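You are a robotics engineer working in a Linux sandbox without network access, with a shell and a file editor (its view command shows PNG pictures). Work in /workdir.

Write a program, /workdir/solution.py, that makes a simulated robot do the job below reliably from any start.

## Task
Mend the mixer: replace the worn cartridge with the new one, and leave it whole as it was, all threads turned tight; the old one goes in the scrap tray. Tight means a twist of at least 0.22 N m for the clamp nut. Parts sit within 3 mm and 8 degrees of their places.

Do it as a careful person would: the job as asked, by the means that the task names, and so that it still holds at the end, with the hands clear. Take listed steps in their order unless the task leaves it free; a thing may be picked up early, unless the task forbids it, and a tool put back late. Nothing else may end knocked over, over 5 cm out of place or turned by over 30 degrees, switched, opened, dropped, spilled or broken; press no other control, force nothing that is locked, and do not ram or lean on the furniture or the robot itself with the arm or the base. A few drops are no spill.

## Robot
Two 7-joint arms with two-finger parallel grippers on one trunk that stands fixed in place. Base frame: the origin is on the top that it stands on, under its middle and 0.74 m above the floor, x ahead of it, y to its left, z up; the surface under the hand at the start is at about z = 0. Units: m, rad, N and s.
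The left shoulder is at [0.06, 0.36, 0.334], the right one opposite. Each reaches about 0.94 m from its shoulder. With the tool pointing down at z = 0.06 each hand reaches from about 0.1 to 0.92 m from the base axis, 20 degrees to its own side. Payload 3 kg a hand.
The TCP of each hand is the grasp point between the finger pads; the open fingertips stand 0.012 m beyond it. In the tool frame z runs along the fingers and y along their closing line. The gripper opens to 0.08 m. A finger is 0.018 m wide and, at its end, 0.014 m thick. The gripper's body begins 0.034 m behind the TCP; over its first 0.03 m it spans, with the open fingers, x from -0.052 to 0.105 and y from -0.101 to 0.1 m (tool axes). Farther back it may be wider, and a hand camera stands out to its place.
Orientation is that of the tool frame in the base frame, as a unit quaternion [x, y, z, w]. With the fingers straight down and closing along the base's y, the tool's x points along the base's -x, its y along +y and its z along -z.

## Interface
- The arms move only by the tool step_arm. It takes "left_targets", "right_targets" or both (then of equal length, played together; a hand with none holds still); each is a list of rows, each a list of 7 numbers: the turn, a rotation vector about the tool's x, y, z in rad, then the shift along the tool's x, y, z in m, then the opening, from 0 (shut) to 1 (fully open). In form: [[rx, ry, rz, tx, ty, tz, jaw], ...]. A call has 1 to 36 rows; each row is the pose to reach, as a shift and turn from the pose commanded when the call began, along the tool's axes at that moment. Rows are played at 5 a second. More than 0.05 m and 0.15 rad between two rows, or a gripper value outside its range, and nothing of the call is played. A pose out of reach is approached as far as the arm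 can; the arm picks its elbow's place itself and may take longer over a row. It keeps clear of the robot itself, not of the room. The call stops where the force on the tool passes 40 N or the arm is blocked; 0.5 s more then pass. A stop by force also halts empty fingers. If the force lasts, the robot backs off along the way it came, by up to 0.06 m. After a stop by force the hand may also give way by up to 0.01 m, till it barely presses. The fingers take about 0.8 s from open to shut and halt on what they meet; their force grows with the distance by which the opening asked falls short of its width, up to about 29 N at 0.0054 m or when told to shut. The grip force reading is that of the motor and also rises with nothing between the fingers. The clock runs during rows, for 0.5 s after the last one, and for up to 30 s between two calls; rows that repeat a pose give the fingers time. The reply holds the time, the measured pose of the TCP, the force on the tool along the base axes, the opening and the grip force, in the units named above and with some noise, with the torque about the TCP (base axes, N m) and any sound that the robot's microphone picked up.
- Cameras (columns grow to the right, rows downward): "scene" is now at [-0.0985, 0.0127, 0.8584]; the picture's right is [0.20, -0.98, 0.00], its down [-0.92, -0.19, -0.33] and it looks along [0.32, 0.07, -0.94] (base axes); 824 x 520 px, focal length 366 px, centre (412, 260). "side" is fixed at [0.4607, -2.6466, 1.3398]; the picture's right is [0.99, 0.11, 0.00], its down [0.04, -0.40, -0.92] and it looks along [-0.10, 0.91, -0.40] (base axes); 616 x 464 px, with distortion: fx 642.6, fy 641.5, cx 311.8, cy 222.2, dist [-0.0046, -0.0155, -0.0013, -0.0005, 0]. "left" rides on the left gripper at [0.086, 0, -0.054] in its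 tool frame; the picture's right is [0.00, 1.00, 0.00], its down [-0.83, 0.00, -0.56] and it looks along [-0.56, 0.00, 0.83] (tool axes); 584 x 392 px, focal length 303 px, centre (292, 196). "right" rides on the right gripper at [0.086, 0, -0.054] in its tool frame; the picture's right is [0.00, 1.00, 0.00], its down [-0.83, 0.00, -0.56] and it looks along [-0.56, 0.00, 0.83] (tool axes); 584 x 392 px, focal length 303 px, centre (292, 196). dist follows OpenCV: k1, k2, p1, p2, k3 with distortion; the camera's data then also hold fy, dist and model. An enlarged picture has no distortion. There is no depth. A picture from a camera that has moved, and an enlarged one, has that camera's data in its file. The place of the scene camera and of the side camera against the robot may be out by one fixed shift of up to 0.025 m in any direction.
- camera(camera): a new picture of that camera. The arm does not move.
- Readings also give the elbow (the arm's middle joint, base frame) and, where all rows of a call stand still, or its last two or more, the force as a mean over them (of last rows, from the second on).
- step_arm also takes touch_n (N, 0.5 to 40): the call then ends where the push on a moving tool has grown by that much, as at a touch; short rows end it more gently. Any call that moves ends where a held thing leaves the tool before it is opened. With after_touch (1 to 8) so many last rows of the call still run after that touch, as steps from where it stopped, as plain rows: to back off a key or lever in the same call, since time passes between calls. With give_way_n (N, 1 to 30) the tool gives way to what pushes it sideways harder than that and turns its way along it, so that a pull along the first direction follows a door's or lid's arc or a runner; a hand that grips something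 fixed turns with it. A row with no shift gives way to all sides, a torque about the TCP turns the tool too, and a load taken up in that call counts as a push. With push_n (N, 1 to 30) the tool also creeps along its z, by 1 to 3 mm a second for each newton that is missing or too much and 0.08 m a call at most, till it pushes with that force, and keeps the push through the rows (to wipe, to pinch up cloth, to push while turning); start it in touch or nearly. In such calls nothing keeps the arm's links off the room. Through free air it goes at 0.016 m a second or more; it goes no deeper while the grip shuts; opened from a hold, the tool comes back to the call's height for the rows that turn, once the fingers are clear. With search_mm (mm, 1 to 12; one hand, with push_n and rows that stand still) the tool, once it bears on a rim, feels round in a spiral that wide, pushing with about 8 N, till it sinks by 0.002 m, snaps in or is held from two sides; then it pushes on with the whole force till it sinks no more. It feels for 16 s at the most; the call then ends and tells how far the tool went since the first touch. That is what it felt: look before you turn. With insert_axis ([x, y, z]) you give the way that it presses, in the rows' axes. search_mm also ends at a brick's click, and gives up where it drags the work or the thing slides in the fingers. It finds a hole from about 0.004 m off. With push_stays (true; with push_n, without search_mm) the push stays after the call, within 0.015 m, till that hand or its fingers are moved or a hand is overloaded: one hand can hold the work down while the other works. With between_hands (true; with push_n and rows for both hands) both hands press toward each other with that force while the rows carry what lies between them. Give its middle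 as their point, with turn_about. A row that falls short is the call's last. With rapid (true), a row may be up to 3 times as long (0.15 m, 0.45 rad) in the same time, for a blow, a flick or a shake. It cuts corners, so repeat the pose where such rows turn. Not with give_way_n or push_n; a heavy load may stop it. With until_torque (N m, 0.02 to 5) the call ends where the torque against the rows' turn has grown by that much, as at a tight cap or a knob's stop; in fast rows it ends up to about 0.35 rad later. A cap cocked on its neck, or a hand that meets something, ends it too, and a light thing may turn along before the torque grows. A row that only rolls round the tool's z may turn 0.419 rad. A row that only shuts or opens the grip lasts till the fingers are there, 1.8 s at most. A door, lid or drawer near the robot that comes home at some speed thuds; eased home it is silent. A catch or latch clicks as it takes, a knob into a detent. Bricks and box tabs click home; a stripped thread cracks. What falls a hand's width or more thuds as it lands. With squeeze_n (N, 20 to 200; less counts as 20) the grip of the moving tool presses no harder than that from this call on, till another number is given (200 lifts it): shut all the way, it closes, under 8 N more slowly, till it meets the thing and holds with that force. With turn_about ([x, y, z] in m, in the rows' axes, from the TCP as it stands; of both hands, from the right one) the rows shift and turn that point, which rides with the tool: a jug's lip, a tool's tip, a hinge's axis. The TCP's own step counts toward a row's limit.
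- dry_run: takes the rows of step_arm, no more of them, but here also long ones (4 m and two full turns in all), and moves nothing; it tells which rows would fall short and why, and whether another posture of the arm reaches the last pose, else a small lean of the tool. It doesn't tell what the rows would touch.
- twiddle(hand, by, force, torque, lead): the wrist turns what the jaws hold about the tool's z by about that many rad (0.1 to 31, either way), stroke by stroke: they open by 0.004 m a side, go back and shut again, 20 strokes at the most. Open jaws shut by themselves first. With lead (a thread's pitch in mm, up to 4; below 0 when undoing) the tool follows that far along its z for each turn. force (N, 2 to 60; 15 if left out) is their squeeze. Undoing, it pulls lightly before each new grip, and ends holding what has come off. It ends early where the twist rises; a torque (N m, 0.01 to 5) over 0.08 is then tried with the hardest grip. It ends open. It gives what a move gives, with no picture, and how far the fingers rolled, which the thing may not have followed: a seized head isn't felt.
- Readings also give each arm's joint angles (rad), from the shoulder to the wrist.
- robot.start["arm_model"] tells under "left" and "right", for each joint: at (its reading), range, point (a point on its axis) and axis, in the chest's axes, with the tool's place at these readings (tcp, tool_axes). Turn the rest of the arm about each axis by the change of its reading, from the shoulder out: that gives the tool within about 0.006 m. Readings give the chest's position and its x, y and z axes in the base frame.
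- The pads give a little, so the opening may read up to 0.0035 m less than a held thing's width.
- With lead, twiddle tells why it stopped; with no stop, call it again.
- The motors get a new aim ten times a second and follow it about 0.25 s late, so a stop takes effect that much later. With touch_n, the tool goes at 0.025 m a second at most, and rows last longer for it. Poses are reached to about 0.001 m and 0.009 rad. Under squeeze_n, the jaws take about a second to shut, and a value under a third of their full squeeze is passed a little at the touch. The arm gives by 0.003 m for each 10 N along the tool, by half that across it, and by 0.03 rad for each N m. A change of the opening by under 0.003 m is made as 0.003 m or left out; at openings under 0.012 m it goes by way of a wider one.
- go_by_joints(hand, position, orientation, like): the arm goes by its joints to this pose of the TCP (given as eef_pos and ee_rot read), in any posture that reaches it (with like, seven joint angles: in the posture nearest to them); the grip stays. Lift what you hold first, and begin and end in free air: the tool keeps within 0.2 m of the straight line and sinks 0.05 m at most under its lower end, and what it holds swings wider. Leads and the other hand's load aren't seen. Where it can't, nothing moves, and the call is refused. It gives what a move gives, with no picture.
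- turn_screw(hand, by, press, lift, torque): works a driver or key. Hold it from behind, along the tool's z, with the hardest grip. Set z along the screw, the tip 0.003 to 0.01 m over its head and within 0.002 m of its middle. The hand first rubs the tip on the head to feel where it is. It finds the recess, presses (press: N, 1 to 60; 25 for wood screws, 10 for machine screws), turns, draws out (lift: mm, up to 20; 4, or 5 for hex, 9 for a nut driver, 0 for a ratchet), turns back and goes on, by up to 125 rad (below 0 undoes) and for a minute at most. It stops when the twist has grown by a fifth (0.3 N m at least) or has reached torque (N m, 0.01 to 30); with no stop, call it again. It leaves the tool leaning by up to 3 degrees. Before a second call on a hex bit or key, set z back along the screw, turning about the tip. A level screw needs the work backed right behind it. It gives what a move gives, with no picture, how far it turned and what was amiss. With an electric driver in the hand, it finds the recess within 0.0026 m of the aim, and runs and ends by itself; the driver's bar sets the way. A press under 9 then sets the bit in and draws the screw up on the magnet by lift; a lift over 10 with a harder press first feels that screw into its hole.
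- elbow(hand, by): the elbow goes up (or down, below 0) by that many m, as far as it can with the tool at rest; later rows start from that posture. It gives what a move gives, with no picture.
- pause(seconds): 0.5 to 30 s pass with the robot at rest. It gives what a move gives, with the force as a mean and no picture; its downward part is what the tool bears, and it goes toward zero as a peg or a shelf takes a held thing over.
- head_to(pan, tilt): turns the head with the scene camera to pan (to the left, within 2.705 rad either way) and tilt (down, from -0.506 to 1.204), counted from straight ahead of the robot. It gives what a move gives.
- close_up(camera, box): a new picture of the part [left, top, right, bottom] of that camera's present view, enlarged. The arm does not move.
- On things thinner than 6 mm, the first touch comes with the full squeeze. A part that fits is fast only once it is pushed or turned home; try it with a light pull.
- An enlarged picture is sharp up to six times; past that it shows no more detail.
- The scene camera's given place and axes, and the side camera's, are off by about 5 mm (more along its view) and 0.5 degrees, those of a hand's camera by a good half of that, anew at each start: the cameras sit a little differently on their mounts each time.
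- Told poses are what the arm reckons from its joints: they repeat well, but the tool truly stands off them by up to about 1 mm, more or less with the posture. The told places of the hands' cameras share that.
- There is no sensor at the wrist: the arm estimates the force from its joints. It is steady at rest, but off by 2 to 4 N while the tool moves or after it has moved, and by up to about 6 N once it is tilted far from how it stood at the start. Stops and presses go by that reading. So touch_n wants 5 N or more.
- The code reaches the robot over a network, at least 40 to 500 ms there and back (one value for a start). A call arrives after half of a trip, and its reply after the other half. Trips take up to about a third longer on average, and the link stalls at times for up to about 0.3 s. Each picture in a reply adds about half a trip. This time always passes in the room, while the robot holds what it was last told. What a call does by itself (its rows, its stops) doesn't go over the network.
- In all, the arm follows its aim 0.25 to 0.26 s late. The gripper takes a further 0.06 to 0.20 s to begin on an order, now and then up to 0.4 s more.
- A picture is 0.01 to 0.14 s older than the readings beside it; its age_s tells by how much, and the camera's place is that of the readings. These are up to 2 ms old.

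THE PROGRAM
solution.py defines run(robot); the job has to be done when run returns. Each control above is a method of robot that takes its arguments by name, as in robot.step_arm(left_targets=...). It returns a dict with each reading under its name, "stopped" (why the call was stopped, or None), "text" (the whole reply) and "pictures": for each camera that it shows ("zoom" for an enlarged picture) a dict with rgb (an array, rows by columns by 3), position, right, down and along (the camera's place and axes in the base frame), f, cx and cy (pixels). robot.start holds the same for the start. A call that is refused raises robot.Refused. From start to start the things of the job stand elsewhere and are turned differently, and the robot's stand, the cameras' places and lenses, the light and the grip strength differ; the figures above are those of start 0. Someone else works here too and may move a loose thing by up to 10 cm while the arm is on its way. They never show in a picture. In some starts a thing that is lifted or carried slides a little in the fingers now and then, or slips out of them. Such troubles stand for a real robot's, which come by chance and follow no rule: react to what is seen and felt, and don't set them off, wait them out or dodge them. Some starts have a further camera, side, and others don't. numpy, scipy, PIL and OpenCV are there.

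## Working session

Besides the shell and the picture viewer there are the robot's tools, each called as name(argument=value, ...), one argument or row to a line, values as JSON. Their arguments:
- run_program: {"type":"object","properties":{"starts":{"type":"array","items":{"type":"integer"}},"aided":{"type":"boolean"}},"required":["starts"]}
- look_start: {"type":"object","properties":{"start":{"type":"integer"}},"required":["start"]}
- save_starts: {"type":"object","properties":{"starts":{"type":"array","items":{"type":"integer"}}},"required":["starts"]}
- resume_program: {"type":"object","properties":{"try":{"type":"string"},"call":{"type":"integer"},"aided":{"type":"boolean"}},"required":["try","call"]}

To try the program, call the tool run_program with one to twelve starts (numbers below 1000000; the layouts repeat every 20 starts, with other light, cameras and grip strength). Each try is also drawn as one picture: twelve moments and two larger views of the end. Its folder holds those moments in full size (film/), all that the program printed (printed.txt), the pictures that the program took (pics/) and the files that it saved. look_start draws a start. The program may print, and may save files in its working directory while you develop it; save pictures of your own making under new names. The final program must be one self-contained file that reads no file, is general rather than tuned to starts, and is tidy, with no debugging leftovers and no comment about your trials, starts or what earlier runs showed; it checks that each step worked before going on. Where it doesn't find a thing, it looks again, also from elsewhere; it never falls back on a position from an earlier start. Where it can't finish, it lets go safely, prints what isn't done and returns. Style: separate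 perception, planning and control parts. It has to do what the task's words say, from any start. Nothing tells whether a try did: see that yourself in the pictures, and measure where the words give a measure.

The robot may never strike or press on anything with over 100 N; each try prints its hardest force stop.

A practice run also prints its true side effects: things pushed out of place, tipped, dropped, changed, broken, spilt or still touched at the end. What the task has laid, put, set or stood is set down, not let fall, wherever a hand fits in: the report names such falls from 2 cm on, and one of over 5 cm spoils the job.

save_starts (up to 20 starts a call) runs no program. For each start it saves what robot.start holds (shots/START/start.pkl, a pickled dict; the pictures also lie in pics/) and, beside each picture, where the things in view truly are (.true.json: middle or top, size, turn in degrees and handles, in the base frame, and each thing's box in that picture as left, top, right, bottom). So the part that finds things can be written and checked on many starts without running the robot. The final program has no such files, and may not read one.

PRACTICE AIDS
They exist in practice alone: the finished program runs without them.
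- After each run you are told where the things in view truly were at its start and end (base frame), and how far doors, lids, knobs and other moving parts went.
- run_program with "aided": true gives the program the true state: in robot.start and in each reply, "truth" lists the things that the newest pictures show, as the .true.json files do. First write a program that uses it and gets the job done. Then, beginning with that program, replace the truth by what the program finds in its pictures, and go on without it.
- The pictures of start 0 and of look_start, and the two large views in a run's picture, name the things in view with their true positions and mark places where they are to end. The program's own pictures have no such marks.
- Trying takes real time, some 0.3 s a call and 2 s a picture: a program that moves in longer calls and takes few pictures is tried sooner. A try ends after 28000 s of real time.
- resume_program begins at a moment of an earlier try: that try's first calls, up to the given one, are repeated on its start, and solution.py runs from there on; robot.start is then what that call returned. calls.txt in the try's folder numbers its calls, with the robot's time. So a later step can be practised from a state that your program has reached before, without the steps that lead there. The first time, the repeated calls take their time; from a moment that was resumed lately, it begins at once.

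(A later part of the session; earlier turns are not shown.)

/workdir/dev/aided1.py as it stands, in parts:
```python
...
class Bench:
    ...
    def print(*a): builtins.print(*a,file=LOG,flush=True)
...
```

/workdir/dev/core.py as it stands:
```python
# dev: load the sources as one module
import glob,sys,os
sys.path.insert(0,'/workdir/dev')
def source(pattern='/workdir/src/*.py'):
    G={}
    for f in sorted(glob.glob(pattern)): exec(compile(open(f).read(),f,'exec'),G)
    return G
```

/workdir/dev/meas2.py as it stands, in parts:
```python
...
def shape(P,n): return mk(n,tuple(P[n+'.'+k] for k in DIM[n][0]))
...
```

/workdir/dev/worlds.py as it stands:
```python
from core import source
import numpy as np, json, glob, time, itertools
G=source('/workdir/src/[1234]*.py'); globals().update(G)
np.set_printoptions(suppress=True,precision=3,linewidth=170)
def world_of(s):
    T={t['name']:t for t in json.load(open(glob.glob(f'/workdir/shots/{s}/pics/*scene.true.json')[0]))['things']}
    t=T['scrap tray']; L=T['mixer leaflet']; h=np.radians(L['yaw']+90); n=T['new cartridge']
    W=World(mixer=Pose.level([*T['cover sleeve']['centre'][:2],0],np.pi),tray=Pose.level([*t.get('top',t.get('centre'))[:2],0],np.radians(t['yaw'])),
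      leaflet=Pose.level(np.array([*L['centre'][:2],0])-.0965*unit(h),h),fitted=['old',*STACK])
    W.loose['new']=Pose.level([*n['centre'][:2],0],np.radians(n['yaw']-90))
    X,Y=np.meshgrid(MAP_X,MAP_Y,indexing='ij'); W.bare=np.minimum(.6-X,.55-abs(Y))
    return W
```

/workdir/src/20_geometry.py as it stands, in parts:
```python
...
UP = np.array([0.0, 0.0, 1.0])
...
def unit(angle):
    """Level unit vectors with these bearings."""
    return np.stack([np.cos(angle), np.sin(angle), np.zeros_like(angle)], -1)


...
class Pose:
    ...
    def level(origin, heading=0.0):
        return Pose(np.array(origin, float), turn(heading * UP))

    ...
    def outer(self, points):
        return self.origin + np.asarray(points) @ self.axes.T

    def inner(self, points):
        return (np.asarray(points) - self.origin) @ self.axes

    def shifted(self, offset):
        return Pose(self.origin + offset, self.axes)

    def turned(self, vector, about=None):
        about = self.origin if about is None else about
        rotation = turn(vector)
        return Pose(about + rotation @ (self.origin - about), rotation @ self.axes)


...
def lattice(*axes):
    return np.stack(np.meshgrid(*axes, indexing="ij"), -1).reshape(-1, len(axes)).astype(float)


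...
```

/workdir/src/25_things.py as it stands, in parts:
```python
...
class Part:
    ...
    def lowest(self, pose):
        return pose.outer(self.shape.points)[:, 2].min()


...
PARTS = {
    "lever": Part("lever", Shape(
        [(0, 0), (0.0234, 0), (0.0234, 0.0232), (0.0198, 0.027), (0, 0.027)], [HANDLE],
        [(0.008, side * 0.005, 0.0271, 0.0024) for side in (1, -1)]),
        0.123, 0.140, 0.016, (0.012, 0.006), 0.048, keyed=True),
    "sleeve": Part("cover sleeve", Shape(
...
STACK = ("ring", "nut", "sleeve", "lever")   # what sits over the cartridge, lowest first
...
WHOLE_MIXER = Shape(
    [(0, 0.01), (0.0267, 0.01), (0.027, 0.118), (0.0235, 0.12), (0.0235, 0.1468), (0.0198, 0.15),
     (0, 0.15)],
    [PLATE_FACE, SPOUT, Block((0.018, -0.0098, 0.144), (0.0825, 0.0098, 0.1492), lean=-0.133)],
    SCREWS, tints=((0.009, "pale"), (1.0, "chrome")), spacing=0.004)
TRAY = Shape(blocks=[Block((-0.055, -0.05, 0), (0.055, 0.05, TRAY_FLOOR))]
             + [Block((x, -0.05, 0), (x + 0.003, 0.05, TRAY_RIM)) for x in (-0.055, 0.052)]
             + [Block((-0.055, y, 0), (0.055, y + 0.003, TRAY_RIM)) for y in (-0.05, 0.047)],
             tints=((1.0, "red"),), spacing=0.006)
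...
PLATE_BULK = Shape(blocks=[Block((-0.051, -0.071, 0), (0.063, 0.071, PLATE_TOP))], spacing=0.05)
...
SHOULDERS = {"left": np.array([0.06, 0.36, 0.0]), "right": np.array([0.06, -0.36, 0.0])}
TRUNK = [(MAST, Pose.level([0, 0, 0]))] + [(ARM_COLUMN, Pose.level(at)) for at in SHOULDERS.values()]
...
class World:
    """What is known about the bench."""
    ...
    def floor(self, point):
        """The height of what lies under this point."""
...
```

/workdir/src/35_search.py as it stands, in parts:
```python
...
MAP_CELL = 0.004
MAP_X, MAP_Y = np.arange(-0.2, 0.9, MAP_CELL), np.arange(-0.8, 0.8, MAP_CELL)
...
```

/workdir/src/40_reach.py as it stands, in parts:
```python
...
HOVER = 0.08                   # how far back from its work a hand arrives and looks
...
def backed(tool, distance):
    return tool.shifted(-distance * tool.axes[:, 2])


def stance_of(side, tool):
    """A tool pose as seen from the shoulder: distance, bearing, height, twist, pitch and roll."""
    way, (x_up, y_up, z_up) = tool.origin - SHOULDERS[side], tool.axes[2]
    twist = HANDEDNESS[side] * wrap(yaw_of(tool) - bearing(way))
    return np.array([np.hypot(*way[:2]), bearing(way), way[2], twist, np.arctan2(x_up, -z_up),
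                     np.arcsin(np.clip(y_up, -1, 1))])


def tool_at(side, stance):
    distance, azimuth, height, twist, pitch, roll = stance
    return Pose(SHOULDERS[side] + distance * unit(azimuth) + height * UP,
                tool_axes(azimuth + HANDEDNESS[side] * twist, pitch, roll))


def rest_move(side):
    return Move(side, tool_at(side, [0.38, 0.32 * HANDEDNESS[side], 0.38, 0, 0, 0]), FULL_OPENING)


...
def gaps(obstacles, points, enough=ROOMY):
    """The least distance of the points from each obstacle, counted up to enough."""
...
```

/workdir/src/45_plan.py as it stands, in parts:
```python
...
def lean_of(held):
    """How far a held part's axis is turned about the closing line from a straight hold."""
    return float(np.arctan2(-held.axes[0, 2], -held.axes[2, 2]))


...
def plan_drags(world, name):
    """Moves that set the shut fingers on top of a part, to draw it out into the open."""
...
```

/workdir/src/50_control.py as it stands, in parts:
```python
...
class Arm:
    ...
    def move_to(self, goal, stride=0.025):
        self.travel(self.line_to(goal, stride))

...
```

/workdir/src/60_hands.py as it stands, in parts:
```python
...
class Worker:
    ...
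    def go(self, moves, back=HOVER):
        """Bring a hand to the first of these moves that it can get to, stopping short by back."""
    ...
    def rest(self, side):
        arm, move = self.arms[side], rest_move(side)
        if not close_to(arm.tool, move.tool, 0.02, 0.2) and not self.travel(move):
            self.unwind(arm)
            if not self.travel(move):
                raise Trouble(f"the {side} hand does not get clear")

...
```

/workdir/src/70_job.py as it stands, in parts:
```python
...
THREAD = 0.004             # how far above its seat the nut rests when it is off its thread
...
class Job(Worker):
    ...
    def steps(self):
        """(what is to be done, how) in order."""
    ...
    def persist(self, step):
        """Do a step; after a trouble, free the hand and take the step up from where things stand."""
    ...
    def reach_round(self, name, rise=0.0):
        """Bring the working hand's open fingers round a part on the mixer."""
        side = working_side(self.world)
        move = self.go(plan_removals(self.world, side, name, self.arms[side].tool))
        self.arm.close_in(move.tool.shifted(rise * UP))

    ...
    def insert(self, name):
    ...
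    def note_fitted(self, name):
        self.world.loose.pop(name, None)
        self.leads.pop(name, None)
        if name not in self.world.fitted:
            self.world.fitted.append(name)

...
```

```bash
cd /workdir; awk '{print $4}' runs/055_start141/calls.txt | sort | uniq -c; sed -n '255,345p' runs/055_start141/calls.txt | awk '{printf "%s:%s ",$1,$4}'; echo; grep -h "check_hold nut\|check_hold ring\|check_hold sleeve\|check_hold lever" runs/045_start121/log.txt runs/039_start81/log.txt runs/040_start101/log.txt | sed 's/  */ /g' | cut -c1-130 | head -40
```

```text
    347 close_up
    157 dry_run
      3 go_by_joints
    990 step_arm
      9 twiddle
255:step_arm 256:step_arm 257:step_arm 258:step_arm 259:close_up 260:dry_run 261:step_arm 262:step_arm 263:close_up 264:step_arm 265:step_arm 266:step_arm 267:step_arm 268:step_arm 269:step_arm 270:step_arm 271:close_up 272:dry_run 273:step_arm 274:step_arm 275:close_up 276:step_arm 277:step_arm 278:step_arm 279:step_arm 280:step_arm 281:step_arm 282:close_up 283:dry_run 284:step_arm 285:close_up 286:step_arm 287:step_arm 288:step_arm 289:step_arm 290:step_arm 291:step_arm 292:step_arm 293:close_up 294:dry_run 295:step_arm 296:close_up 297:close_up 298:step_arm 299:step_arm 300:step_arm 301:step_arm 302:close_up 303:dry_run 304:step_arm 305:close_up 306:step_arm 307:step_arm 308:step_arm 309:step_arm 310:step_arm 311:step_arm 312:step_arm 313:close_up 314:dry_run 315:step_arm 316:close_up 317:close_up 318:step_arm 319:step_arm 320:step_arm 321:step_arm 322:close_up 323:dry_run 324:step_arm 325:close_up 326:step_arm 327:step_arm 328:step_arm 329:step_arm 330:step_arm 331:step_arm 332:step_arm 333:close_up 334:dry_run 335:step_arm 336:close_up 337:close_up 338:step_arm 339:step_arm 340:step_arm 341:step_arm 342:close_up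 343:dry_run 344:step_arm 345:close_up 
 36 81.0 = check_hold lever [ 0.2 0.1 16.8] lean 0.5 o 0.0473 at[182.4 99.5 153.6] tilt 0 ERR[-0.4 0.5 -0.4] dh -0.1 (true tilt 0)
 39 85.4 = check_hold lever [ 0.1 -0.1 17. ] lean 0.5 o 0.0473 at[259.7 239.6 79.4] tilt 0 ERR[-0.1 0.5 -0.6] dh 0.2 (true tilt 0)
 55 113.3 = check_hold sleeve [ 0.4 -0.3 19.8] lean 0.2 o 0.0547 at[182.5 98.6 153.7] tilt 0 ERR[-0.5 -0.4 -0.3] (true tilt 0)
 58 121.2 = check_hold sleeve [ 0.4 0. 19.6] lean 0.2 o 0.0547 at[239.9 -18.7 80. ] tilt 0 ERR[-0.1 0.3 -0. ] (true tilt 0)
 126 323.7 = check_hold nut [ 0. -0. 15.2] lean 0.0 o 0.049 at[181.4 99.9 152.2] tilt 0 ERR[-0.6 -0.1 -0.8] (true tilt 1)
 129 332.0 = check_hold nut [ 0. 0.1 15.3] lean 0.0 o 0.049 at[231.9 312.7 83.9] tilt 12 ERR~[-0.1 0.5 -1.4] (true tilt 12)
 148 365.0 = check_hold ring [ 0.5 0. 15.1] lean 0.3 o 0.0367 at[182.6 99.5 152.2] tilt 0 ERR[ 0.6 -0.5 -0.8] (true tilt 0)
 152 378.1 = check_hold ring [ 0.4 -0.1 14.5] lean 0.3 o 0.0367 at[ 400.4 -201.2 80.8] tilt 0 ERR[-0.6 -1.2 -0.2] (true tilt 0)
 288 639.4 = check_hold ring [-0.1 -0. 15.7] lean -0.2 o 0.0367 at[ 401. -199.6 79.6] tilt 0 ERR[ 0. 0.4 -1.4] (true tilt 0)
 292 647.7 = check_hold ring [-0.1 -0.2 15.1] lean -0.2 o 0.0367 at[182.9 98.6 154.2] tilt 1 ERR[-0.1 -0.4 -0.8] (true tilt 0)
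 310 679.8 = check_hold nut [ 1.6 -0. 18.9] lean 8.4 o 0.0476 at[229.9 312.9 80.1] tilt 0 ERR[-0.1 -0.1 -0.9] (true tilt 0)
 313 687.7 = check_hold nut [ 1.6 -0.2 18.8] lean 8.4 o 0.0476 at[147. -30.2 79.7] tilt 1 ERR[-0. -0.2 -0.3] (true tilt 1)
 334 724.6 = check_hold nut [ 0.5 -0.2 14.5] lean -0.1 o 0.0479 at[140.7 -20.7 79.1] tilt 0 ERR[ 0.7 -0.7 0.1] (true tilt 0)
 337 728.2 = check_hold nut [ 0.5 -0.2 14.1] lean -0.1 o 0.0479 at[181.8 99.7 154.4] tilt 0 ERR[-0.2 -1.3 0.4] (true tilt 0)
 415 936.7 = check_hold sleeve [-0.1 0.1 21. ] lean 0.1 o 0.0544 at[239.5 -19.6 79.4] tilt 0 ERR[-0.5 0.4 0.4] (true tilt 0)
 418 941.2 = check_hold sleeve [-0.1 -0.1 21.1] lean 0.1 o 0.0544 at[182.6 99.3 153.9] tilt 0 ERR[-0.4 -0.7 -0.1] (true tilt 0)
 437 973.5 = check_hold lever [-0. -0.1 16.3] lean 0.1 o 0.0479 at[260.3 240. 80.6] tilt 0 ERR[ 0.5 -0.1 -0.4] dh 0.2 (true tilt 0
 440 977.2 = check_hold lever [-0. 0.1 16.5] lean 0.1 o 0.0479 at[181.5 99.3 152.9] tilt 0 ERR[-0.3 -0.7 -1.1] dh -0.4 (true tilt 
 36 85.0 = check_hold lever [-0. 0.2 16.8] lean 0.1 o 0.0473 at[181.9 100. 152.4] tilt 0
 40 89.7 = check_hold lever [ 0. 0.4 16.7] lean 0.1 o 0.0473 at[259.2 240.8 80.6] tilt 0
 55 121.9 = check_hold sleeve [ 0.1 0.4 19.3] lean -0.2 o 0.0546 at[181.2 100.3 153.9] tilt 0
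 59 131.0 = check_hold sleeve [ 0. 0.2 19. ] lean -0.2 o 0.0546 at[231.4 313.1 84.2] tilt 13
 124 336.2 = check_hold nut [-1.3 0.1 15.9] lean -0.0 o 0.0489 at[181.1 100.3 151.4] tilt 0
 129 347.5 = check_hold nut [-1.3 0.1 16.1] lean -0.0 o 0.0489 at[239.4 -20.2 80.1] tilt 0
 144 380.6 = check_hold ring [-0.1 -0.1 14.8] lean 0.1 o 0.0369 at[181.9 100.1 153.2] tilt 0
 149 393.0 = check_hold ring [-0.2 0.1 14.6] lean 0.2 o 0.0369 at[ 400.4 -200.2 81. ] tilt 1
 277 673.0 = check_hold ring [-1.5 0. 16.4] lean -1.0 o 0.0372 at[ 399.5 -198.7 78.3] tilt 1
 281 682.3 = check_hold ring [-1.5 0.1 16.1] lean -1.0 o 0.0369 at[181.3 101.2 153.7] tilt 0
 304 731.3 = check_hold nut [ 0.6 -0.1 14.8] lean 0.1 o 0.0484 at[239.2 -18.9 79.9] tilt 0
 307 737.0 = check_hold nut [ 0.6 0.1 14.6] lean 0.1 o 0.0484 at[181. 100.3 153.5] tilt 0
 312 745.4 = check_hold nut [ 0.6 -0.1 14.9] lean 0.1 o 0.0481 at[182.1 100.2 98.4] tilt 0
 377 945.8 = check_hold sleeve [ 2.9 0. 16. ] lean 11.2 o 0.0551 at[234.9 315.4 78.7] tilt 0
 384 960.1 = check_hold sleeve [ 2.9 0. 16. ] lean 11.2 o 0.0551 at[181.8 100.1 153.4] tilt 0
 389 967.6 = check_hold sleeve [ 2.9 0. 16. ] lean 11.2 o 0.0551 at[182.2 100.3 113.5] tilt 0
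 409 1014.3 = check_hold lever [ 0.3 0. 15.9] lean -0.2 o 0.0473 at[260. 239.8 79.4] tilt 0
 412 1019.0 = check_hold lever [ 0.3 0. 15.9] lean -0.2 o 0.0473 at[181.7 99.9 153.5] tilt 0
 415 1023.3 = check_hold lever [ 0.3 0. 15.9] lean -0.2 o 0.0473 at[182.3 100.2 150.8] tilt 0
 418 1031.8 = check_hold lever [ 0.3 0. 15.9] lean -0.2 o 0.0473 at[181.3 99.5 150.1] tilt 1
 421 1045.3 = check_hold lever [-3.7 0.2 28.3] lean -12.4 o 0.0468 at[181.6 99.7 135.5] tilt 12
 424 1056.7 = check_hold lever [-3.7 0.2 28.3] lean -12.4 o 0.0468 at[180.6 99.9 133.8] tilt 12
```

View /workdir/runs/055_start141/film.png

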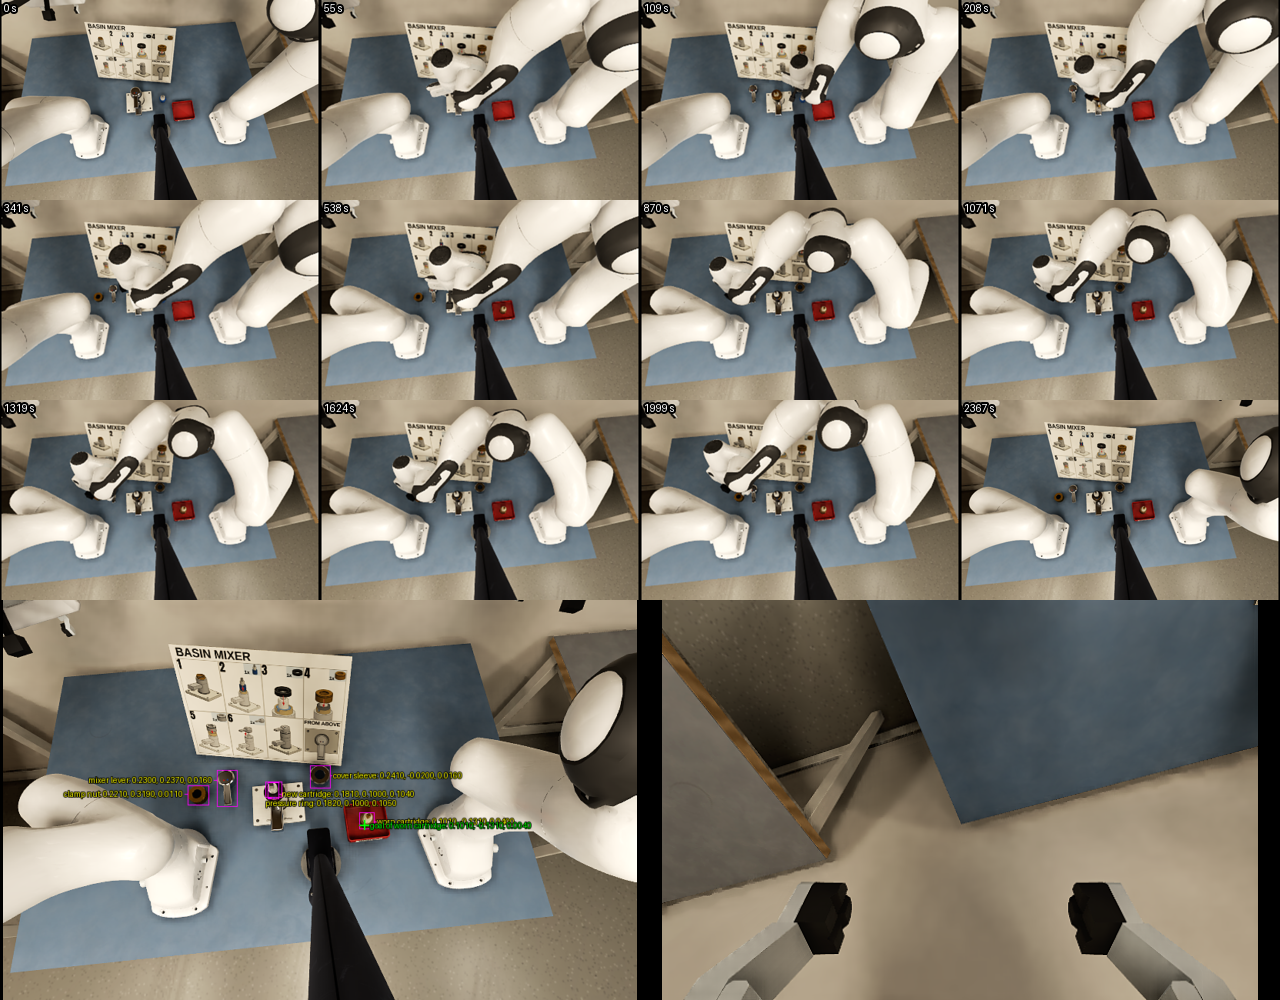

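```bash
cd /workdir/dev; cat > t_layouts.py <<'E'
from worlds import *
for s in range(20):
    W=world_of(s); m=W.mixer.origin; n=W.loose['new'].origin; t=W.tray.origin; L=W.leaflet
    print(s,m[:2],'new',(n-m)[:2],'%.3f'%np.linalg.norm(n-m),'tray',(t-m)[:2],'%.3f'%np.linalg.norm(t-m),'leaf',(L.origin-m)[:2],'%.0f'%np.degrees(L.heading))
E
python3 t_layouts.py; cat > simjob.py <<'E'
# dev: the real Job with kinematic arms and perfect sight (planning only)
import sys,os,glob,pickle,json,numpy as np,time
sys.path.insert(0,'/workdir/dev')
from core import source
G=source(os.environ.get('SRC','/workdir/src')+'/*.py'); globals().update({k:v for k,v in G.items() if not k.startswith('__')})
import worlds
np.set_printoptions(suppress=True,precision=3,linewidth=170)
def P(p): return Pose(p.origin,p.axes)
class FakeArm(Arm):
    is_numb=False; heard_it_latch=True
    def __init__(s,side): s.side=side; s.tool=rest_move(side).tool; s.opening=.08; s.jaw=1; s.sounds=''
    @property
    def stance(s): return stance_of(s.side,s.tool)
    def can_follow(s,poses): return True
    def follow(s,poses,touch=None): s.tool=poses[-1]; return False
    def straighten(s):
        d,a,h=s.stance[:3]; s.tool=tool_at(s.side,[np.clip(d,.36,.5),a,h,0,0,0])
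    def pause(s,t): pass
class Sim(Job):
    def __init__(s,W,rng):
        s.world=W; s.arms={k:FakeArm(k) for k in SHOULDERS}; s.arm=s.arms['right']; s.load=s.held=None; s.leads={}; s.barred=[]; s.vain_searches=0; s.log=[]; s.rng=rng
    def view(s,*a): return None
    def ready_camera(s,side): return False
    def survey(s):
        for k in s.arms: s.rest(k)
    def locate_tray(s): s.survey()
    def locate(s,name):
        if name in s.leads: s.world.strangers.clear(); del s.leads[name]
    def is_holding(s): return s.load is not None
    def check_hold(s): pass
    def close_on(s,name): pass
    def unscrew(s): s.note_held('nut',Pose.level(s.arm.tool.origin-PARTS['nut'].grip*UP))
    def screw_down(s): s.note_fitted('nut'); s.reach_round('nut',THREAD); s.arm.move_to(backed(s.arm.tool,HOVER))
    def slide_on(s,name,seated): s.arm.tool=seated
    def check_seated(s,name): s.note_fitted(name)
    def note_held(s,name,pose):
        super().note_held(name,pose); s.log.append(f"{s.arm.side[0]}^{name}"+(f"/{np.degrees(lean_of(s.held)):.0f}" if abs(lean_of(s.held))>.03 else ''))
    def draw_out(s,name):
        mv=s.go(plan_drags(s.world,name)); s.world.loose[name]=s.world.loose[name].shifted(mv.shift); s.arm.tool=backed(mv.tool.shifted(mv.shift),HOVER); s.log.append('DRAG '+name)
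    def confirm(s,name):
        pose=s.world.loose[name]; part=PARTS[name]; mid=pose.outer(part.shape.middle[2]*UP); fl=s.world.floor(mid)
        q=round(pose.tilt/(np.pi/2)); z=pose.axes[:,2]; ax=np.cross(UP,z); ax/=np.linalg.norm(ax)+1e-12
        pose=pose.turned((q*np.pi/2-pose.tilt)*ax,mid); pose=pose.shifted([*s.rng.normal(0,.001,2),fl-part.lowest(pose)])
        s.world.loose[name]=pose; s.leads.pop(name,None); s.log.append(f"v({mid[0]:.2f},{mid[1]:.2f})"+'_'*q)
G.update(find_again=lambda v,n,p,s:p,is_bare=lambda *a:True,print=lambda *a:_cur[0].log.append('!'+a[0][14:50]))
_cur=[None]; G['find_tray']=lambda v,o:_cur[0].world.tray
def bare_map(W):
    X,Y=np.meshgrid(MAP_X,MAP_Y,indexing='ij'); pts=lattice(MAP_X,MAP_Y,[0.005])
    ok=(X>-.08)&(X<W.mixer.origin[0]+.483)&(abs(Y-W.mixer.origin[1]*.5)<.55)
    for sg in (1,-1):   # what the arms hide from the head
        ok&=~((np.hypot(X-.06,Y-sg*.36)<.09)|((sg*Y>.37)&(X<.17+.75*(sg*Y-.37))))
    ok&=~((X<.08)&(abs(Y)<.04)); L=W.leaflet.inner(pts).reshape(*X.shape,3); ok&=~((L[...,0]>0)&(abs(L[...,1])<.21+.4*L[...,0]))
    return MAP_CELL*ndimage.distance_transform_edt(ok)
def layout(k):
    rng=np.random.default_rng(k)
    if k<1000:
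        w=worlds.world_of(k%20); j=lambda p,d,a:Pose.level(p.origin+[*rng.normal(0,d,2),0],p.heading+rng.normal(0,a))
        W=World(mixer=j(w.mixer,.0005,.002),tray=j(w.tray,.003,.02),leaflet=j(w.leaflet,.005,.015),fitted=['old',*STACK]); W.loose['new']=j(w.loose['new'],.001,.01)
    else:
        while True:
            m=np.array([rng.choice([.182,.232,.282],p=[.25,.25,.5]),rng.choice([-.05,0,.05,.1,.15]),0]); h=rng.uniform(-.35,.35)
            W=World(mixer=Pose.level(m,np.pi),fitted=['old',*STACK],leaflet=Pose.level(m+[rng.uniform(.11,.265),rng.uniform(-.15,.11),0],h))
            W.tray=Pose.level(m+rng.uniform(.16,.3)*unit(rng.uniform(-2.3,-1.0)),rng.uniform(-.6,.6))
            n=Pose.level(m+rng.uniform(.08,.22)*unit(rng.uniform(-np.pi,np.pi)),rng.uniform(-np.pi,np.pi)); W.loose['new']=n
            low=lambda sh,p:p.outer(sh.points)
            if gaps([(PLATE_BULK,W.mixer),(WHOLE_MIXER,W.mixer),(TRAY,W.tray),*W.solids],low(PARTS['new'].shape,n),.05).min()<.02: continue
            if gaps([(PLATE_BULK,W.mixer),*W.solids],low(TRAY,W.tray),.05).min()<.015 or gaps(W.solids,low(WHOLE_MIXER,W.mixer),.05).min()<.015: continue
            if gaps(TRUNK,low(PARTS['new'].shape,n),.05).min()<.04 or min(n.origin[0],W.tray.origin[0])<.07: continue
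            break
    W.wall=Pose.level([W.mixer.origin[0]+.483,0,0]); W.bare=bare_map(W); return W,rng
def simulate(k,W=None):
    W,rng=layout(k) if W is None else (W,np.random.default_rng(k)); J=Sim(W,rng); _cur[0]=J; G['TRIES']=3; t=time.process_time()
    head=f"{k} m{W.mixer.origin[:2]} n{W.loose['new'].origin[:2]} t{W.tray.origin[:2]} l{W.leaflet.origin[:2]}" if 'new' in W.loose else str(k)
    try:
        for what,step in list(J.steps())[1:]: J.persist(step)
        r='ok'
    except Trouble as e: r=f'FAIL {what}: {e}'
    return dict(k=k,head=head,r=r,grips=sum('^' in x for x in J.log),log=J.log,cpu=time.process_time()-t)
if __name__=='__main__':
    from multiprocessing import Pool
    ks=list(eval(sys.argv[1])); out=[]
    for o in Pool(2).imap_unordered(simulate,ks):
        out.append(o)
        if o['r']!='ok' or o['grips']>int(os.environ.get('G',11)): print(o['head'],o['r'],o['grips'],' '.join(o['log'])[:int(os.environ.get('W',420))],flush=True)
    print(len(out),'ok',sum(o['r']=='ok' for o in out),'grips',np.bincount([o['grips'] for o in out])[10:],'cpu',round(np.mean([o['cpu'] for o in out])))
E
export OMP_NUM_THREADS=1 OPENBLAS_NUM_THREADS=1; time G=0 python3 simjob.py '[1,21,41,61,81,101]'
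```

```text
0 [0.282 0.   ] new [-0.135  0.134] 0.190 tray [-0.114 -0.143] 0.183 leaf [ 0.173 -0.064] -1
1 [0.182 0.1  ] new [-0.008 -0.13 ] 0.130 tray [-0.081 -0.231] 0.245 leaf [0.129 0.022] -11
2 [0.282 0.1  ] new [ 0.103 -0.043] 0.112 tray [-0.126 -0.142] 0.190 leaf [ 0.211 -0.055] 2
3 [0.232 0.05 ] new [0.044 0.122] 0.130 tray [ 0.104 -0.183] 0.210 leaf [0.246 0.067] 6
4 [0.282 0.1  ] new [0.082 0.032] 0.088 tray [-0.032 -0.265] 0.267 leaf [ 0.261 -0.112] 4
5 [0.282 0.1  ] new [-0.159 -0.051] 0.167 tray [ 0.001 -0.3  ] 0.300 leaf [0.233 0.044] 13
6 [0.282 0.1  ] new [-0.147  0.022] 0.149 tray [-0.03  -0.194] 0.196 leaf [ 0.224 -0.006] 3
7 [0.182 0.   ] new [0.035 0.182] 0.185 tray [-0.023 -0.24 ] 0.241 leaf [ 0.227 -0.001] 6
8 [0.282 0.   ] new [-0.006  0.157] 0.157 tray [-0.116 -0.141] 0.183 leaf [0.136 0.003] -20
9 [0.282 0.   ] new [-0.125  0.158] 0.201 tray [-0.043 -0.231] 0.235 leaf [0.117 0.109] -3
10 [0.282 0.15 ] new [0.124 0.035] 0.129 tray [ 0.068 -0.155] 0.169 leaf [ 0.187 -0.015] 4
11 [0.282 0.1  ] new [0.009 0.163] 0.163 tray [-0.044 -0.215] 0.219 leaf [0.143 0.09 ] -10
12 [0.282 0.1  ] new [-0.13   0.029] 0.133 tray [-0.09  -0.217] 0.235 leaf [ 0.15  -0.036] -10
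13 [0.282 0.15 ] new [0.051 0.144] 0.153 tray [ 0.055 -0.265] 0.271 leaf [0.177 0.089] -11
14 [0.282 0.15 ] new [-0.02  0.15] 0.151 tray [ 0.022 -0.167] 0.168 leaf [ 0.25  -0.144] 3
15 [0.232 0.15 ] new [ 0.08  -0.132] 0.154 tray [-0.104 -0.254] 0.274 leaf [0.251 0.059] -4
16 [0.282 0.   ] new [-0.207 -0.075] 0.220 tray [ 0.103 -0.144] 0.177 leaf [ 0.237 -0.009] 10
17 [0.282 0.15 ] new [0.066 0.122] 0.139 tray [-0.064 -0.287] 0.294 leaf [ 0.133 -0.134] 8
18 [0.282 0.1  ] new [-0.175  0.005] 0.175 tray [-0.002 -0.214] 0.214 leaf [0.144 0.039] 12
19 [0.282 0.   ] new [-0.126 -0.129] 0.180 tray [ 0.054 -0.218] 0.225 leaf [0.183 0.001] 13
1 m[0.182 0.1  ] n[ 0.174 -0.03 ] t[ 0.097 -0.128] l[0.309 0.125] ok 11 r^lever v(0.24,0.24) r^sleeve v(0.26,0.32) r^nut v(0.22,-0.08) r^ring v(0.40,-0.22) r^old v(0.24,-0.02) l^old v(0.10,-0.13) r^new r^ring r^nut r^sleeve r^lever
21 m[0.182 0.101] n[ 0.175 -0.029] t[ 0.106 -0.131] l[0.307 0.117] ok 11 r^lever v(0.24,0.24) r^sleeve v(0.26,0.32) r^nut v(0.22,-0.08) r^ring v(0.38,-0.22) r^old v(0.24,-0.02) l^old v(0.11,-0.13) r^new r^ring r^nut r^sleeve r^lever
61 m[0.182 0.099] n[ 0.177 -0.031] t[ 0.098 -0.136] l[0.315 0.118] ok 11 r^lever v(0.26,0.24) r^sleeve v(0.24,-0.02) r^nut v(0.28,0.32) r^ring v(0.40,-0.24) r^old v(0.12,-0.02) l^old v(0.10,-0.14) r^new r^ring r^nut r^sleeve r^lever
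41 m[0.181 0.1  ] n[ 0.173 -0.031] t[ 0.103 -0.135] l[0.312 0.117] ok 11 r^lever v(0.26,0.24) r^sleeve v(0.28,0.32) r^nut v(0.24,-0.02) r^ring v(0.38,-0.22) r^old v(0.22,-0.08) l^old v(0.10,-0.13) r^new r^ring r^nut r^sleeve r^lever
81 m[0.182 0.1  ] n[ 0.175 -0.029] t[ 0.103 -0.127] l[0.318 0.128] ok 11 r^lever v(0.26,0.24) r^sleeve v(0.24,-0.02) r^nut v(0.28,0.32) r^ring v(0.40,-0.22) r^old v(0.12,-0.02) l^old v(0.10,-0.13) r^new r^ring r^nut r^sleeve r^lever
101 m[0.182 0.099] n[ 0.175 -0.031] t[ 0.103 -0.132] l[0.32  0.128] ok 11 r^lever v(0.26,0.24) r^sleeve v(0.24,-0.02) r^nut v(0.28,0.32) r^ring v(0.40,-0.22) r^old v(0.12,-0.02) l^old v(0.10,-0.13) r^new r^ring r^nut r^sleeve r^lever
6 ok 6 grips [0 6] cpu 13
real	0m39.993s
user	1m17.631s
sys	0m0.106s
```

```bash
cd /workdir; md5sum solution.py; wc -l src/*.py; cat src/45_plan.py
```

```text
418d9a7d9a734ea752c68c9043d588e5  solution.py
    45 src/10_head.py
   222 src/20_geometry.py
   175 src/25_things.py
   180 src/30_view.py
   134 src/35_search.py
   138 src/38_find.py
   159 src/39_eyes.py
   199 src/40_reach.py
   277 src/45_plan.py
   155 src/50_control.py
   471 src/60_hands.py
   283 src/70_job.py
  2438 total
# =============================================================================
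# Planning: where to look from, how to take a part, and where to set it down
# =============================================================================

PITCHES = np.radians(np.arange(-36, 73, 4))
LOOK_OFFSETS = np.array([(0, 0, 0), (-0.02, 0, 0.04), (-0.04, 0, 0.09), (-0.1, 0, 0.06), (-0.2, 0, 0.12),
                         (0, 0.05, 0.03), (0, -0.05, 0.03), (0, 0.11, 0.08), (0, -0.11, 0.08)])
SPOT_GRID = lattice(np.arange(0.08, 0.6, 0.02), np.arange(-0.5, 0.5, 0.02), [0.0])


def ranked_sides(world):
    """The hands, first the one that has the mixer best within its reach."""
    return sorted(SHOULDERS, key=lambda side: (
        not 0.36 < np.linalg.norm(world.mixer.origin - SHOULDERS[side]) < 0.66, side == "left"))


def working_side(world):
    return ranked_sides(world)[0]


def finger_room(name):
    """The openings with which to come to a part, the wider one first."""
    return [min(FULL_OPENING, PARTS[name].width + spare) for spare in (0.028, 0.012)]


def plan_looks(world, sides, target, now, unlike=(), rise=HOVER + 0.01):
    """Poses from which a hand's camera has a clear view of a point. now: the hands' poses.
    unlike: poses whose direction of view is not to be repeated."""
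    obstacles, offers = world.obstacles(), []
    for side in sides:
        for yaw in headings(16):
            alike = sum(ramp(abs(wrap(yaw - yaw_of(tool))), 1.4, 0.0) for tool in unlike)
            turning = 0.02 * abs(wrap(yaw - yaw_of(now[side])))
            for offset in LOOK_OFFSETS:
                tool = Pose(target + turn(yaw * UP) @ offset + rise * UP, tool_axes(yaw))
                cost = 0.3 * sides.index(side) + 2 * alike + turning + 3 * np.linalg.norm(offset)
                offers.append((cost + strain(side, tool), Move(side, tool, FULL_OPENING)))
    patch = target + 0.02 * unit(headings(8))
    screens = [thing for thing in obstacles if thing[0] is not STRANGER
               and gaps([thing], target[None])[0] > 0.004]

    def surcharge(move):
        eye = move.tool.outer(HAND_CAMERA)
        hidden = np.any([shape.hides(pose.inner(patch), pose.inner(eye))
                         for shape, pose in screens], 0)
        return 3 * crowding_of(obstacles, move, hand_cloud) + hidden.mean()

    return cheapest_first(offers, surcharge)


def lean_of(held):
    """How far a held part's axis is turned about the closing line from a straight hold."""
    return float(np.arctan2(-held.axes[0, 2], -held.axes[2, 2]))


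def layings(name, held):
    """The pitches at which a held part can be set on a floor so that it comes to rest, as
    (cost, pitch, quarter turns from upright). Gravity does what the hand cannot."""
    part, lean = PARTS[name], lean_of(held)
    pitches = np.append(PITCHES, np.clip(-lean, PITCHES[0], PITCHES[-1]))
    ups = np.stack([np.sin(pitches), 0 * pitches, -np.cos(pitches)])
    room = (hand_corners() @ ups).min(0) - (held.outer(part.shape.points) @ ups).min(0)
    tilts = np.abs(wrap(pitches + lean))
    quarters = np.rint(tilts / (np.pi / 2))
    askew = np.abs(tilts - quarters * np.pi / 2)
    steady = (room > TOUCHING) & (askew < np.where(quarters == 0, part.topple, 0.24))
    costs = quarters * (1 + askew) + askew + 0.15 * np.abs(pitches)
    return sorted(zip(costs[steady], pitches[steady], quarters[steady]))


def straight_holds(name, pose):
    """Tool poses that hold a part along its axis."""
    return [pose @ Pose(PARTS[name].grip * UP, tool_axes(angle)) for angle in headings(36)]


def slanted_holds(name, pose):
    """Tool poses with the closing line square to a part's axis and about level, as (cost, pose)."""
    level = np.cross(UP, pose.axes[:, 2]) + 1e-3 * pose.axes[:, 1]
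    for angle in bearing(level @ pose.axes) + headings(24):
        closing = pose.axes @ unit(angle)
        roll = np.arcsin(np.clip(closing[2], -1, 1))
        for pitch in PITCHES if abs(roll) < 0.3 else ():
            axes = tool_axes(bearing(closing) - np.pi / 2, pitch, roll)
            for rank, height in enumerate(PARTS[name].waists):
                for back in (0.0, 0.004, 0.008):
                    cost = 0.1 + 0.05 * rank + 10 * back + 0.1 * abs(pitch) + 0.5 * abs(roll)
                    yield cost, backed(Pose(pose.outer(height * UP), axes), back)


def is_good_hold(name, held):
    """Whether a part stands along the fingers, and as deep between them as its fitting needs."""
    part = PARTS[name]
    return held.axes[2, 2] < -0.995 and -0.003 < held.origin[2] - part.grip < part.leeway


def plan_fittings(world, side, name, held):
    """Poses of the hand in which the part that it holds is on its seat."""
    if not is_good_hold(name, held):
        return []
    angles = [0.0] if PARTS[name].keyed else headings(36)
    tools = [world.seat(name).turned(angle * UP) @ held.inverse() for angle in angles]
    return [Move(side, tool, finger_room(name)[0]) for tool in tools if strain(side, tool) < np.inf]


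def rank_at_mixer(world, name, moves, now):
    """These moves of a hand at the mixer, the roomiest first."""
    obstacles = world.obstacles(name, "body", *world.fitted)
    offers = [(strain(move.side, move.tool) + 0.02 * abs(wrap(yaw_of(move.tool) - yaw_of(now))), move)
              for move in moves]
    return cheapest_first(offers, partial(crowding_of, obstacles))


def can_close(name, pose, tool, opening):
    """Whether the fingers get to the part's round side without meeting the rest of it."""
    part = [(PARTS[name].shape, pose)]
    return (gaps(part, tool.outer(corridor(opening)))[0] >= TOUCHING
            and gaps(part, tool.outer(cloud(fingers(PARTS[name].width + 0.005))))[0] >= TOUCHING)


def plan_removals(world, side, name, now):
    """Holds on a part that sits on its seat."""
    seat, opening = world.seat(name), finger_room(name)[0]
    tools = [tool for tool in straight_holds(name, seat)
             if name != "lever" or abs(tool.axes[:, 0] @ seat.axes[:, 0]) > 0.98]
    return rank_at_mixer(world, name, [Move(side, tool, opening) for tool in tools], now)


def plan_grasps(world, name, takers, to_fit=False):
    """Holds on a loose part. Best are those with which one of the takers can fit it or stand it
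    upright at once, then those that bring it nearer to that."""
    pose, offers = world.loose[name], []
    holds = [(0.0, tool) for tool in straight_holds(name, pose)] if pose.tilt < 0.6 else []
    for cost, tool in holds + list(slanted_holds(name, pose)):
        if tool.outer(hand_corners())[:, 2].min() < TOUCHING:
            continue
        held, straight = tool.inverse() @ pose, cost == 0.0
        strains = {side: strain(side, tool) for side in SHOULDERS}
        ways = layings(name, held) if min(strains.values()) < np.inf else []
        for side in SHOULDERS if ways else ():
            total = cost + strains[side] + ways[0][0] + (0.6 * (side != takers[0]) if side in takers
                                                         else 1.0)
            if to_fit and straight and side in takers:
                fittings = plan_fittings(world, side, name, held) if PARTS[name].keyed else None
                total += -2.0 if fittings is None else min(
                    [0.0] + [strain(side, fitting.tool) - 2.0 for fitting in fittings])
            if straight and PARTS[name].keyed:
                total += 0.1 * abs(held.heading)
            offers += [(total + 0.15 * rank, Move(side, tool, opening))
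                       for rank, opening in enumerate(finger_room(name))]
    obstacles = world.obstacles(name)

    def surcharge(move):
        closes = can_close(name, pose, move.tool, move.opening)
        return crowding_of(obstacles, move) if closes else np.inf

    return cheapest_first(offers, surcharge)


def cramp(obstacles, points):
    """How hemmed in these points are. Tall things keep a hand off from farther."""
    sway = [0.12 if pose.outer(shape.points)[:, 2].max() > 0.06 else 0.04 for shape, pose in obstacles]
    return np.sum(ramp(gaps(obstacles, points, 0.12), np.array(sway), 0.0) ** 2)


def ways_out(obstacles, points):
    """Level shifts along which these points slide freely to more room, as (cost, shift)."""
    least, before = np.minimum(gaps(obstacles, points), 0.002) - 0.001, cramp(obstacles, points)
    for way in unit(headings(16)):
        for shift in np.outer([0.08, 0.05, 0.025], way):
            swept = np.vstack([points + share * shift for share in (0.1, 0.25, 0.5, 0.75, 1.0)])
            cost = cramp(obstacles, points + shift) - before
            if cost < -0.05 and (gaps(obstacles, swept) >= least).all():
                yield cost, shift
                break


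def plan_drags(world, name):
    """Moves that set the shut fingers on top of a part, to draw it out into the open."""
    part, pose, obstacles, offers = PARTS[name], world.loose[name], world.obstacles(name), []
    points = cloud(part.shape)
    round_ = pose.outer(points[np.hypot(*points.T[:2]) < part.radius + 1e-4])
    top = round_[round_[:, 2] > round_[:, 2].max() - 0.0015]
    stances = [(0.1 * abs(pitch), tool_axes(yaw, pitch)) for yaw in headings(16)
               for pitch in (0.0, -0.25, -0.45, 0.4, 0.8, 1.1)]
    for way_cost, shift in ways_out(obstacles, pose.outer(points[::3]) + 0.002 * UP):
        for share in (0.0, 0.5, 1.0):
            touch = (1 - share) * top.mean(0) + share * top[np.argmax(top @ shift)]
            for cost, axes in stances:
                tips = fingers(0.0).points @ axes.T
                tool = Pose(touch - tips[tips[:, 2] < tips[:, 2].min() + 0.001].mean(0), axes)
                offers += [(way_cost + cost + 0.2 * share + 0.1 * rank
                            + max(strain(side, tool), strain(side, tool.shifted(shift))),
                            Move(side, tool, 0.0, shift))
                           for rank, side in enumerate(ranked_sides(world))]

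    def surcharge(move):
        cost = crowding_of(obstacles, move)
        for share in (0.5, 1.0) if cost < np.inf else ():
            cost += crowding_of(obstacles, replace(move, tool=move.tool.shifted(share * move.shift)))
        return 0.3 * cost

    return cheapest_first(offers, surcharge)


def neighbours(world, name):
    """The loose parts near enough to this one to keep a hand from it, the nearest first."""
    others = [other for other in world.loose if other != name]
    room = gaps([(PARTS[other].shape, world.loose[other]) for other in others],
                world.loose[name].outer(PARTS[name].shape.points), 0.1)
    return [other for gap, other in sorted(zip(room, others)) if gap < 0.1]


def bench_spots(world, name, sides):
    """Roomy places on the bare bench, near the mixer and well within these hands' reach, as
    (cost, place)."""
    things = world.obstacles(name) + [(WHOLE_MIXER, world.mixer)]
    room = np.minimum(*(distance_from(things, SPOT_GRID + height * UP)
                        for height in (0.005, 0.04))) - PARTS[name].radius
    cells = np.rint((SPOT_GRID[:, :2] - [MAP_X[0], MAP_Y[0]]) / MAP_CELL).astype(int)
    bare = world.bare[cells[:, 0], cells[:, 1]] - PARTS[name].radius
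    from_mixer = np.linalg.norm(SPOT_GRID - world.mixer.origin, axis=1)
    costs = (2 * from_mixer + 0.8 * ramp(room, 0.06, 0.01) ** 2 + 0.3 * ramp(bare, 0.03, 0.0)
             + 0.2 * ramp(distance_from(TRUNK, SPOT_GRID), 0.15, 0.05))
    if world.leaflet is not None:
        costs += 0.6 * ramp(world.leaflet.inner(SPOT_GRID)[:, 0], -0.02, 0.08)
    costs[(room < 0.012) | (bare < 0.0) | (from_mixer < 0.11)] = np.inf
    for side in sides:
        distance = np.linalg.norm(SPOT_GRID - SHOULDERS[side], axis=1)
        costs += 0.4 * ramp(distance, 0.37, REACH[0]) + 0.4 * ramp(distance, 0.62, REACH[1])
        costs[(distance < REACH[0] + 0.015) | (distance > REACH[1] - 0.04)] = np.inf
    return [(costs[i], SPOT_GRID[i]) for i in np.argsort(costs)[:60] if costs[i] < np.inf]


def tray_spots(world):
    """Places on the tray's floor, the middle first, as (cost, place)."""
    shifts = lattice([-0.022, 0.0, 0.022], [-0.018, 0.0, 0.018], [TRAY_FLOOR])
    return [(8 * np.hypot(*shift[:2]), world.tray.outer(shift)) for shift in shifts]


def plan_puts(world, side, name, held, spots, now):
    """Poses of the hand in which the part that it holds touches down on one of these spots."""
    part, offers = PARTS[name], []
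    for way_cost, pitch, quarters in layings(name, held)[:10]:
        for yaw in headings(24):
            tool = Pose(np.zeros(3), tool_axes(yaw, pitch))
            pose = tool @ held
            foot = np.r_[pose.outer(part.shape.middle[2] * UP)[:2], part.lowest(pose)]
            cost = way_cost + 0.02 * abs(wrap(yaw - yaw_of(now)))
            if part.keyed and quarters == 0:
                cost += 0.05 * abs(wrap(pose.heading - world.mixer.heading))
            for spot_cost, spot in spots:
                move = Move(side, tool.shifted(spot - foot), finger_room(name)[1])
                # A part left lying is best taken again from either side, with the wrist half turned
                crosswise = 0.3 * abs(np.cos(stance_of(side, move.tool)[3])) * (quarters > 0)
                offers.append((cost + spot_cost + crosswise + strain(side, move.tool), move))
    obstacles = world.obstacles(name)
    load = held.outer(part.shape.points)

    def surcharge(move):
        placed = move.tool.outer(load)
        placed[:, 2] = np.maximum(placed[:, 2], placed[:, 2].min() + 0.008)
        return (2 * crowding_of(obstacles, replace(move, opening=finger_room(name)[0]))
                + crowding(obstacles, placed))

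    return cheapest_first(offers, surcharge)


def tray_takers(world):
    """The hands that can stand a cartridge in the tray, the working hand first. An arm that has to
    fold up tight for it feels the touch poorly, and only counts when there is no other."""
    held = Pose(PARTS["old"].grip * UP, tool_axes(0.0))
    moves = [move for side in ranked_sides(world) for move in islice(
        plan_puts(world, side, "old", held, tray_spots(world), rest_move(side).tool), 1)]
    if not moves:
        raise Unreachable("no hand gets to the scrap tray")
    easy = [move for move in moves if stance_of(move.side, move.tool)[0] > REACH[0] + 0.012]
    return [move.side for move in easy or moves]
```

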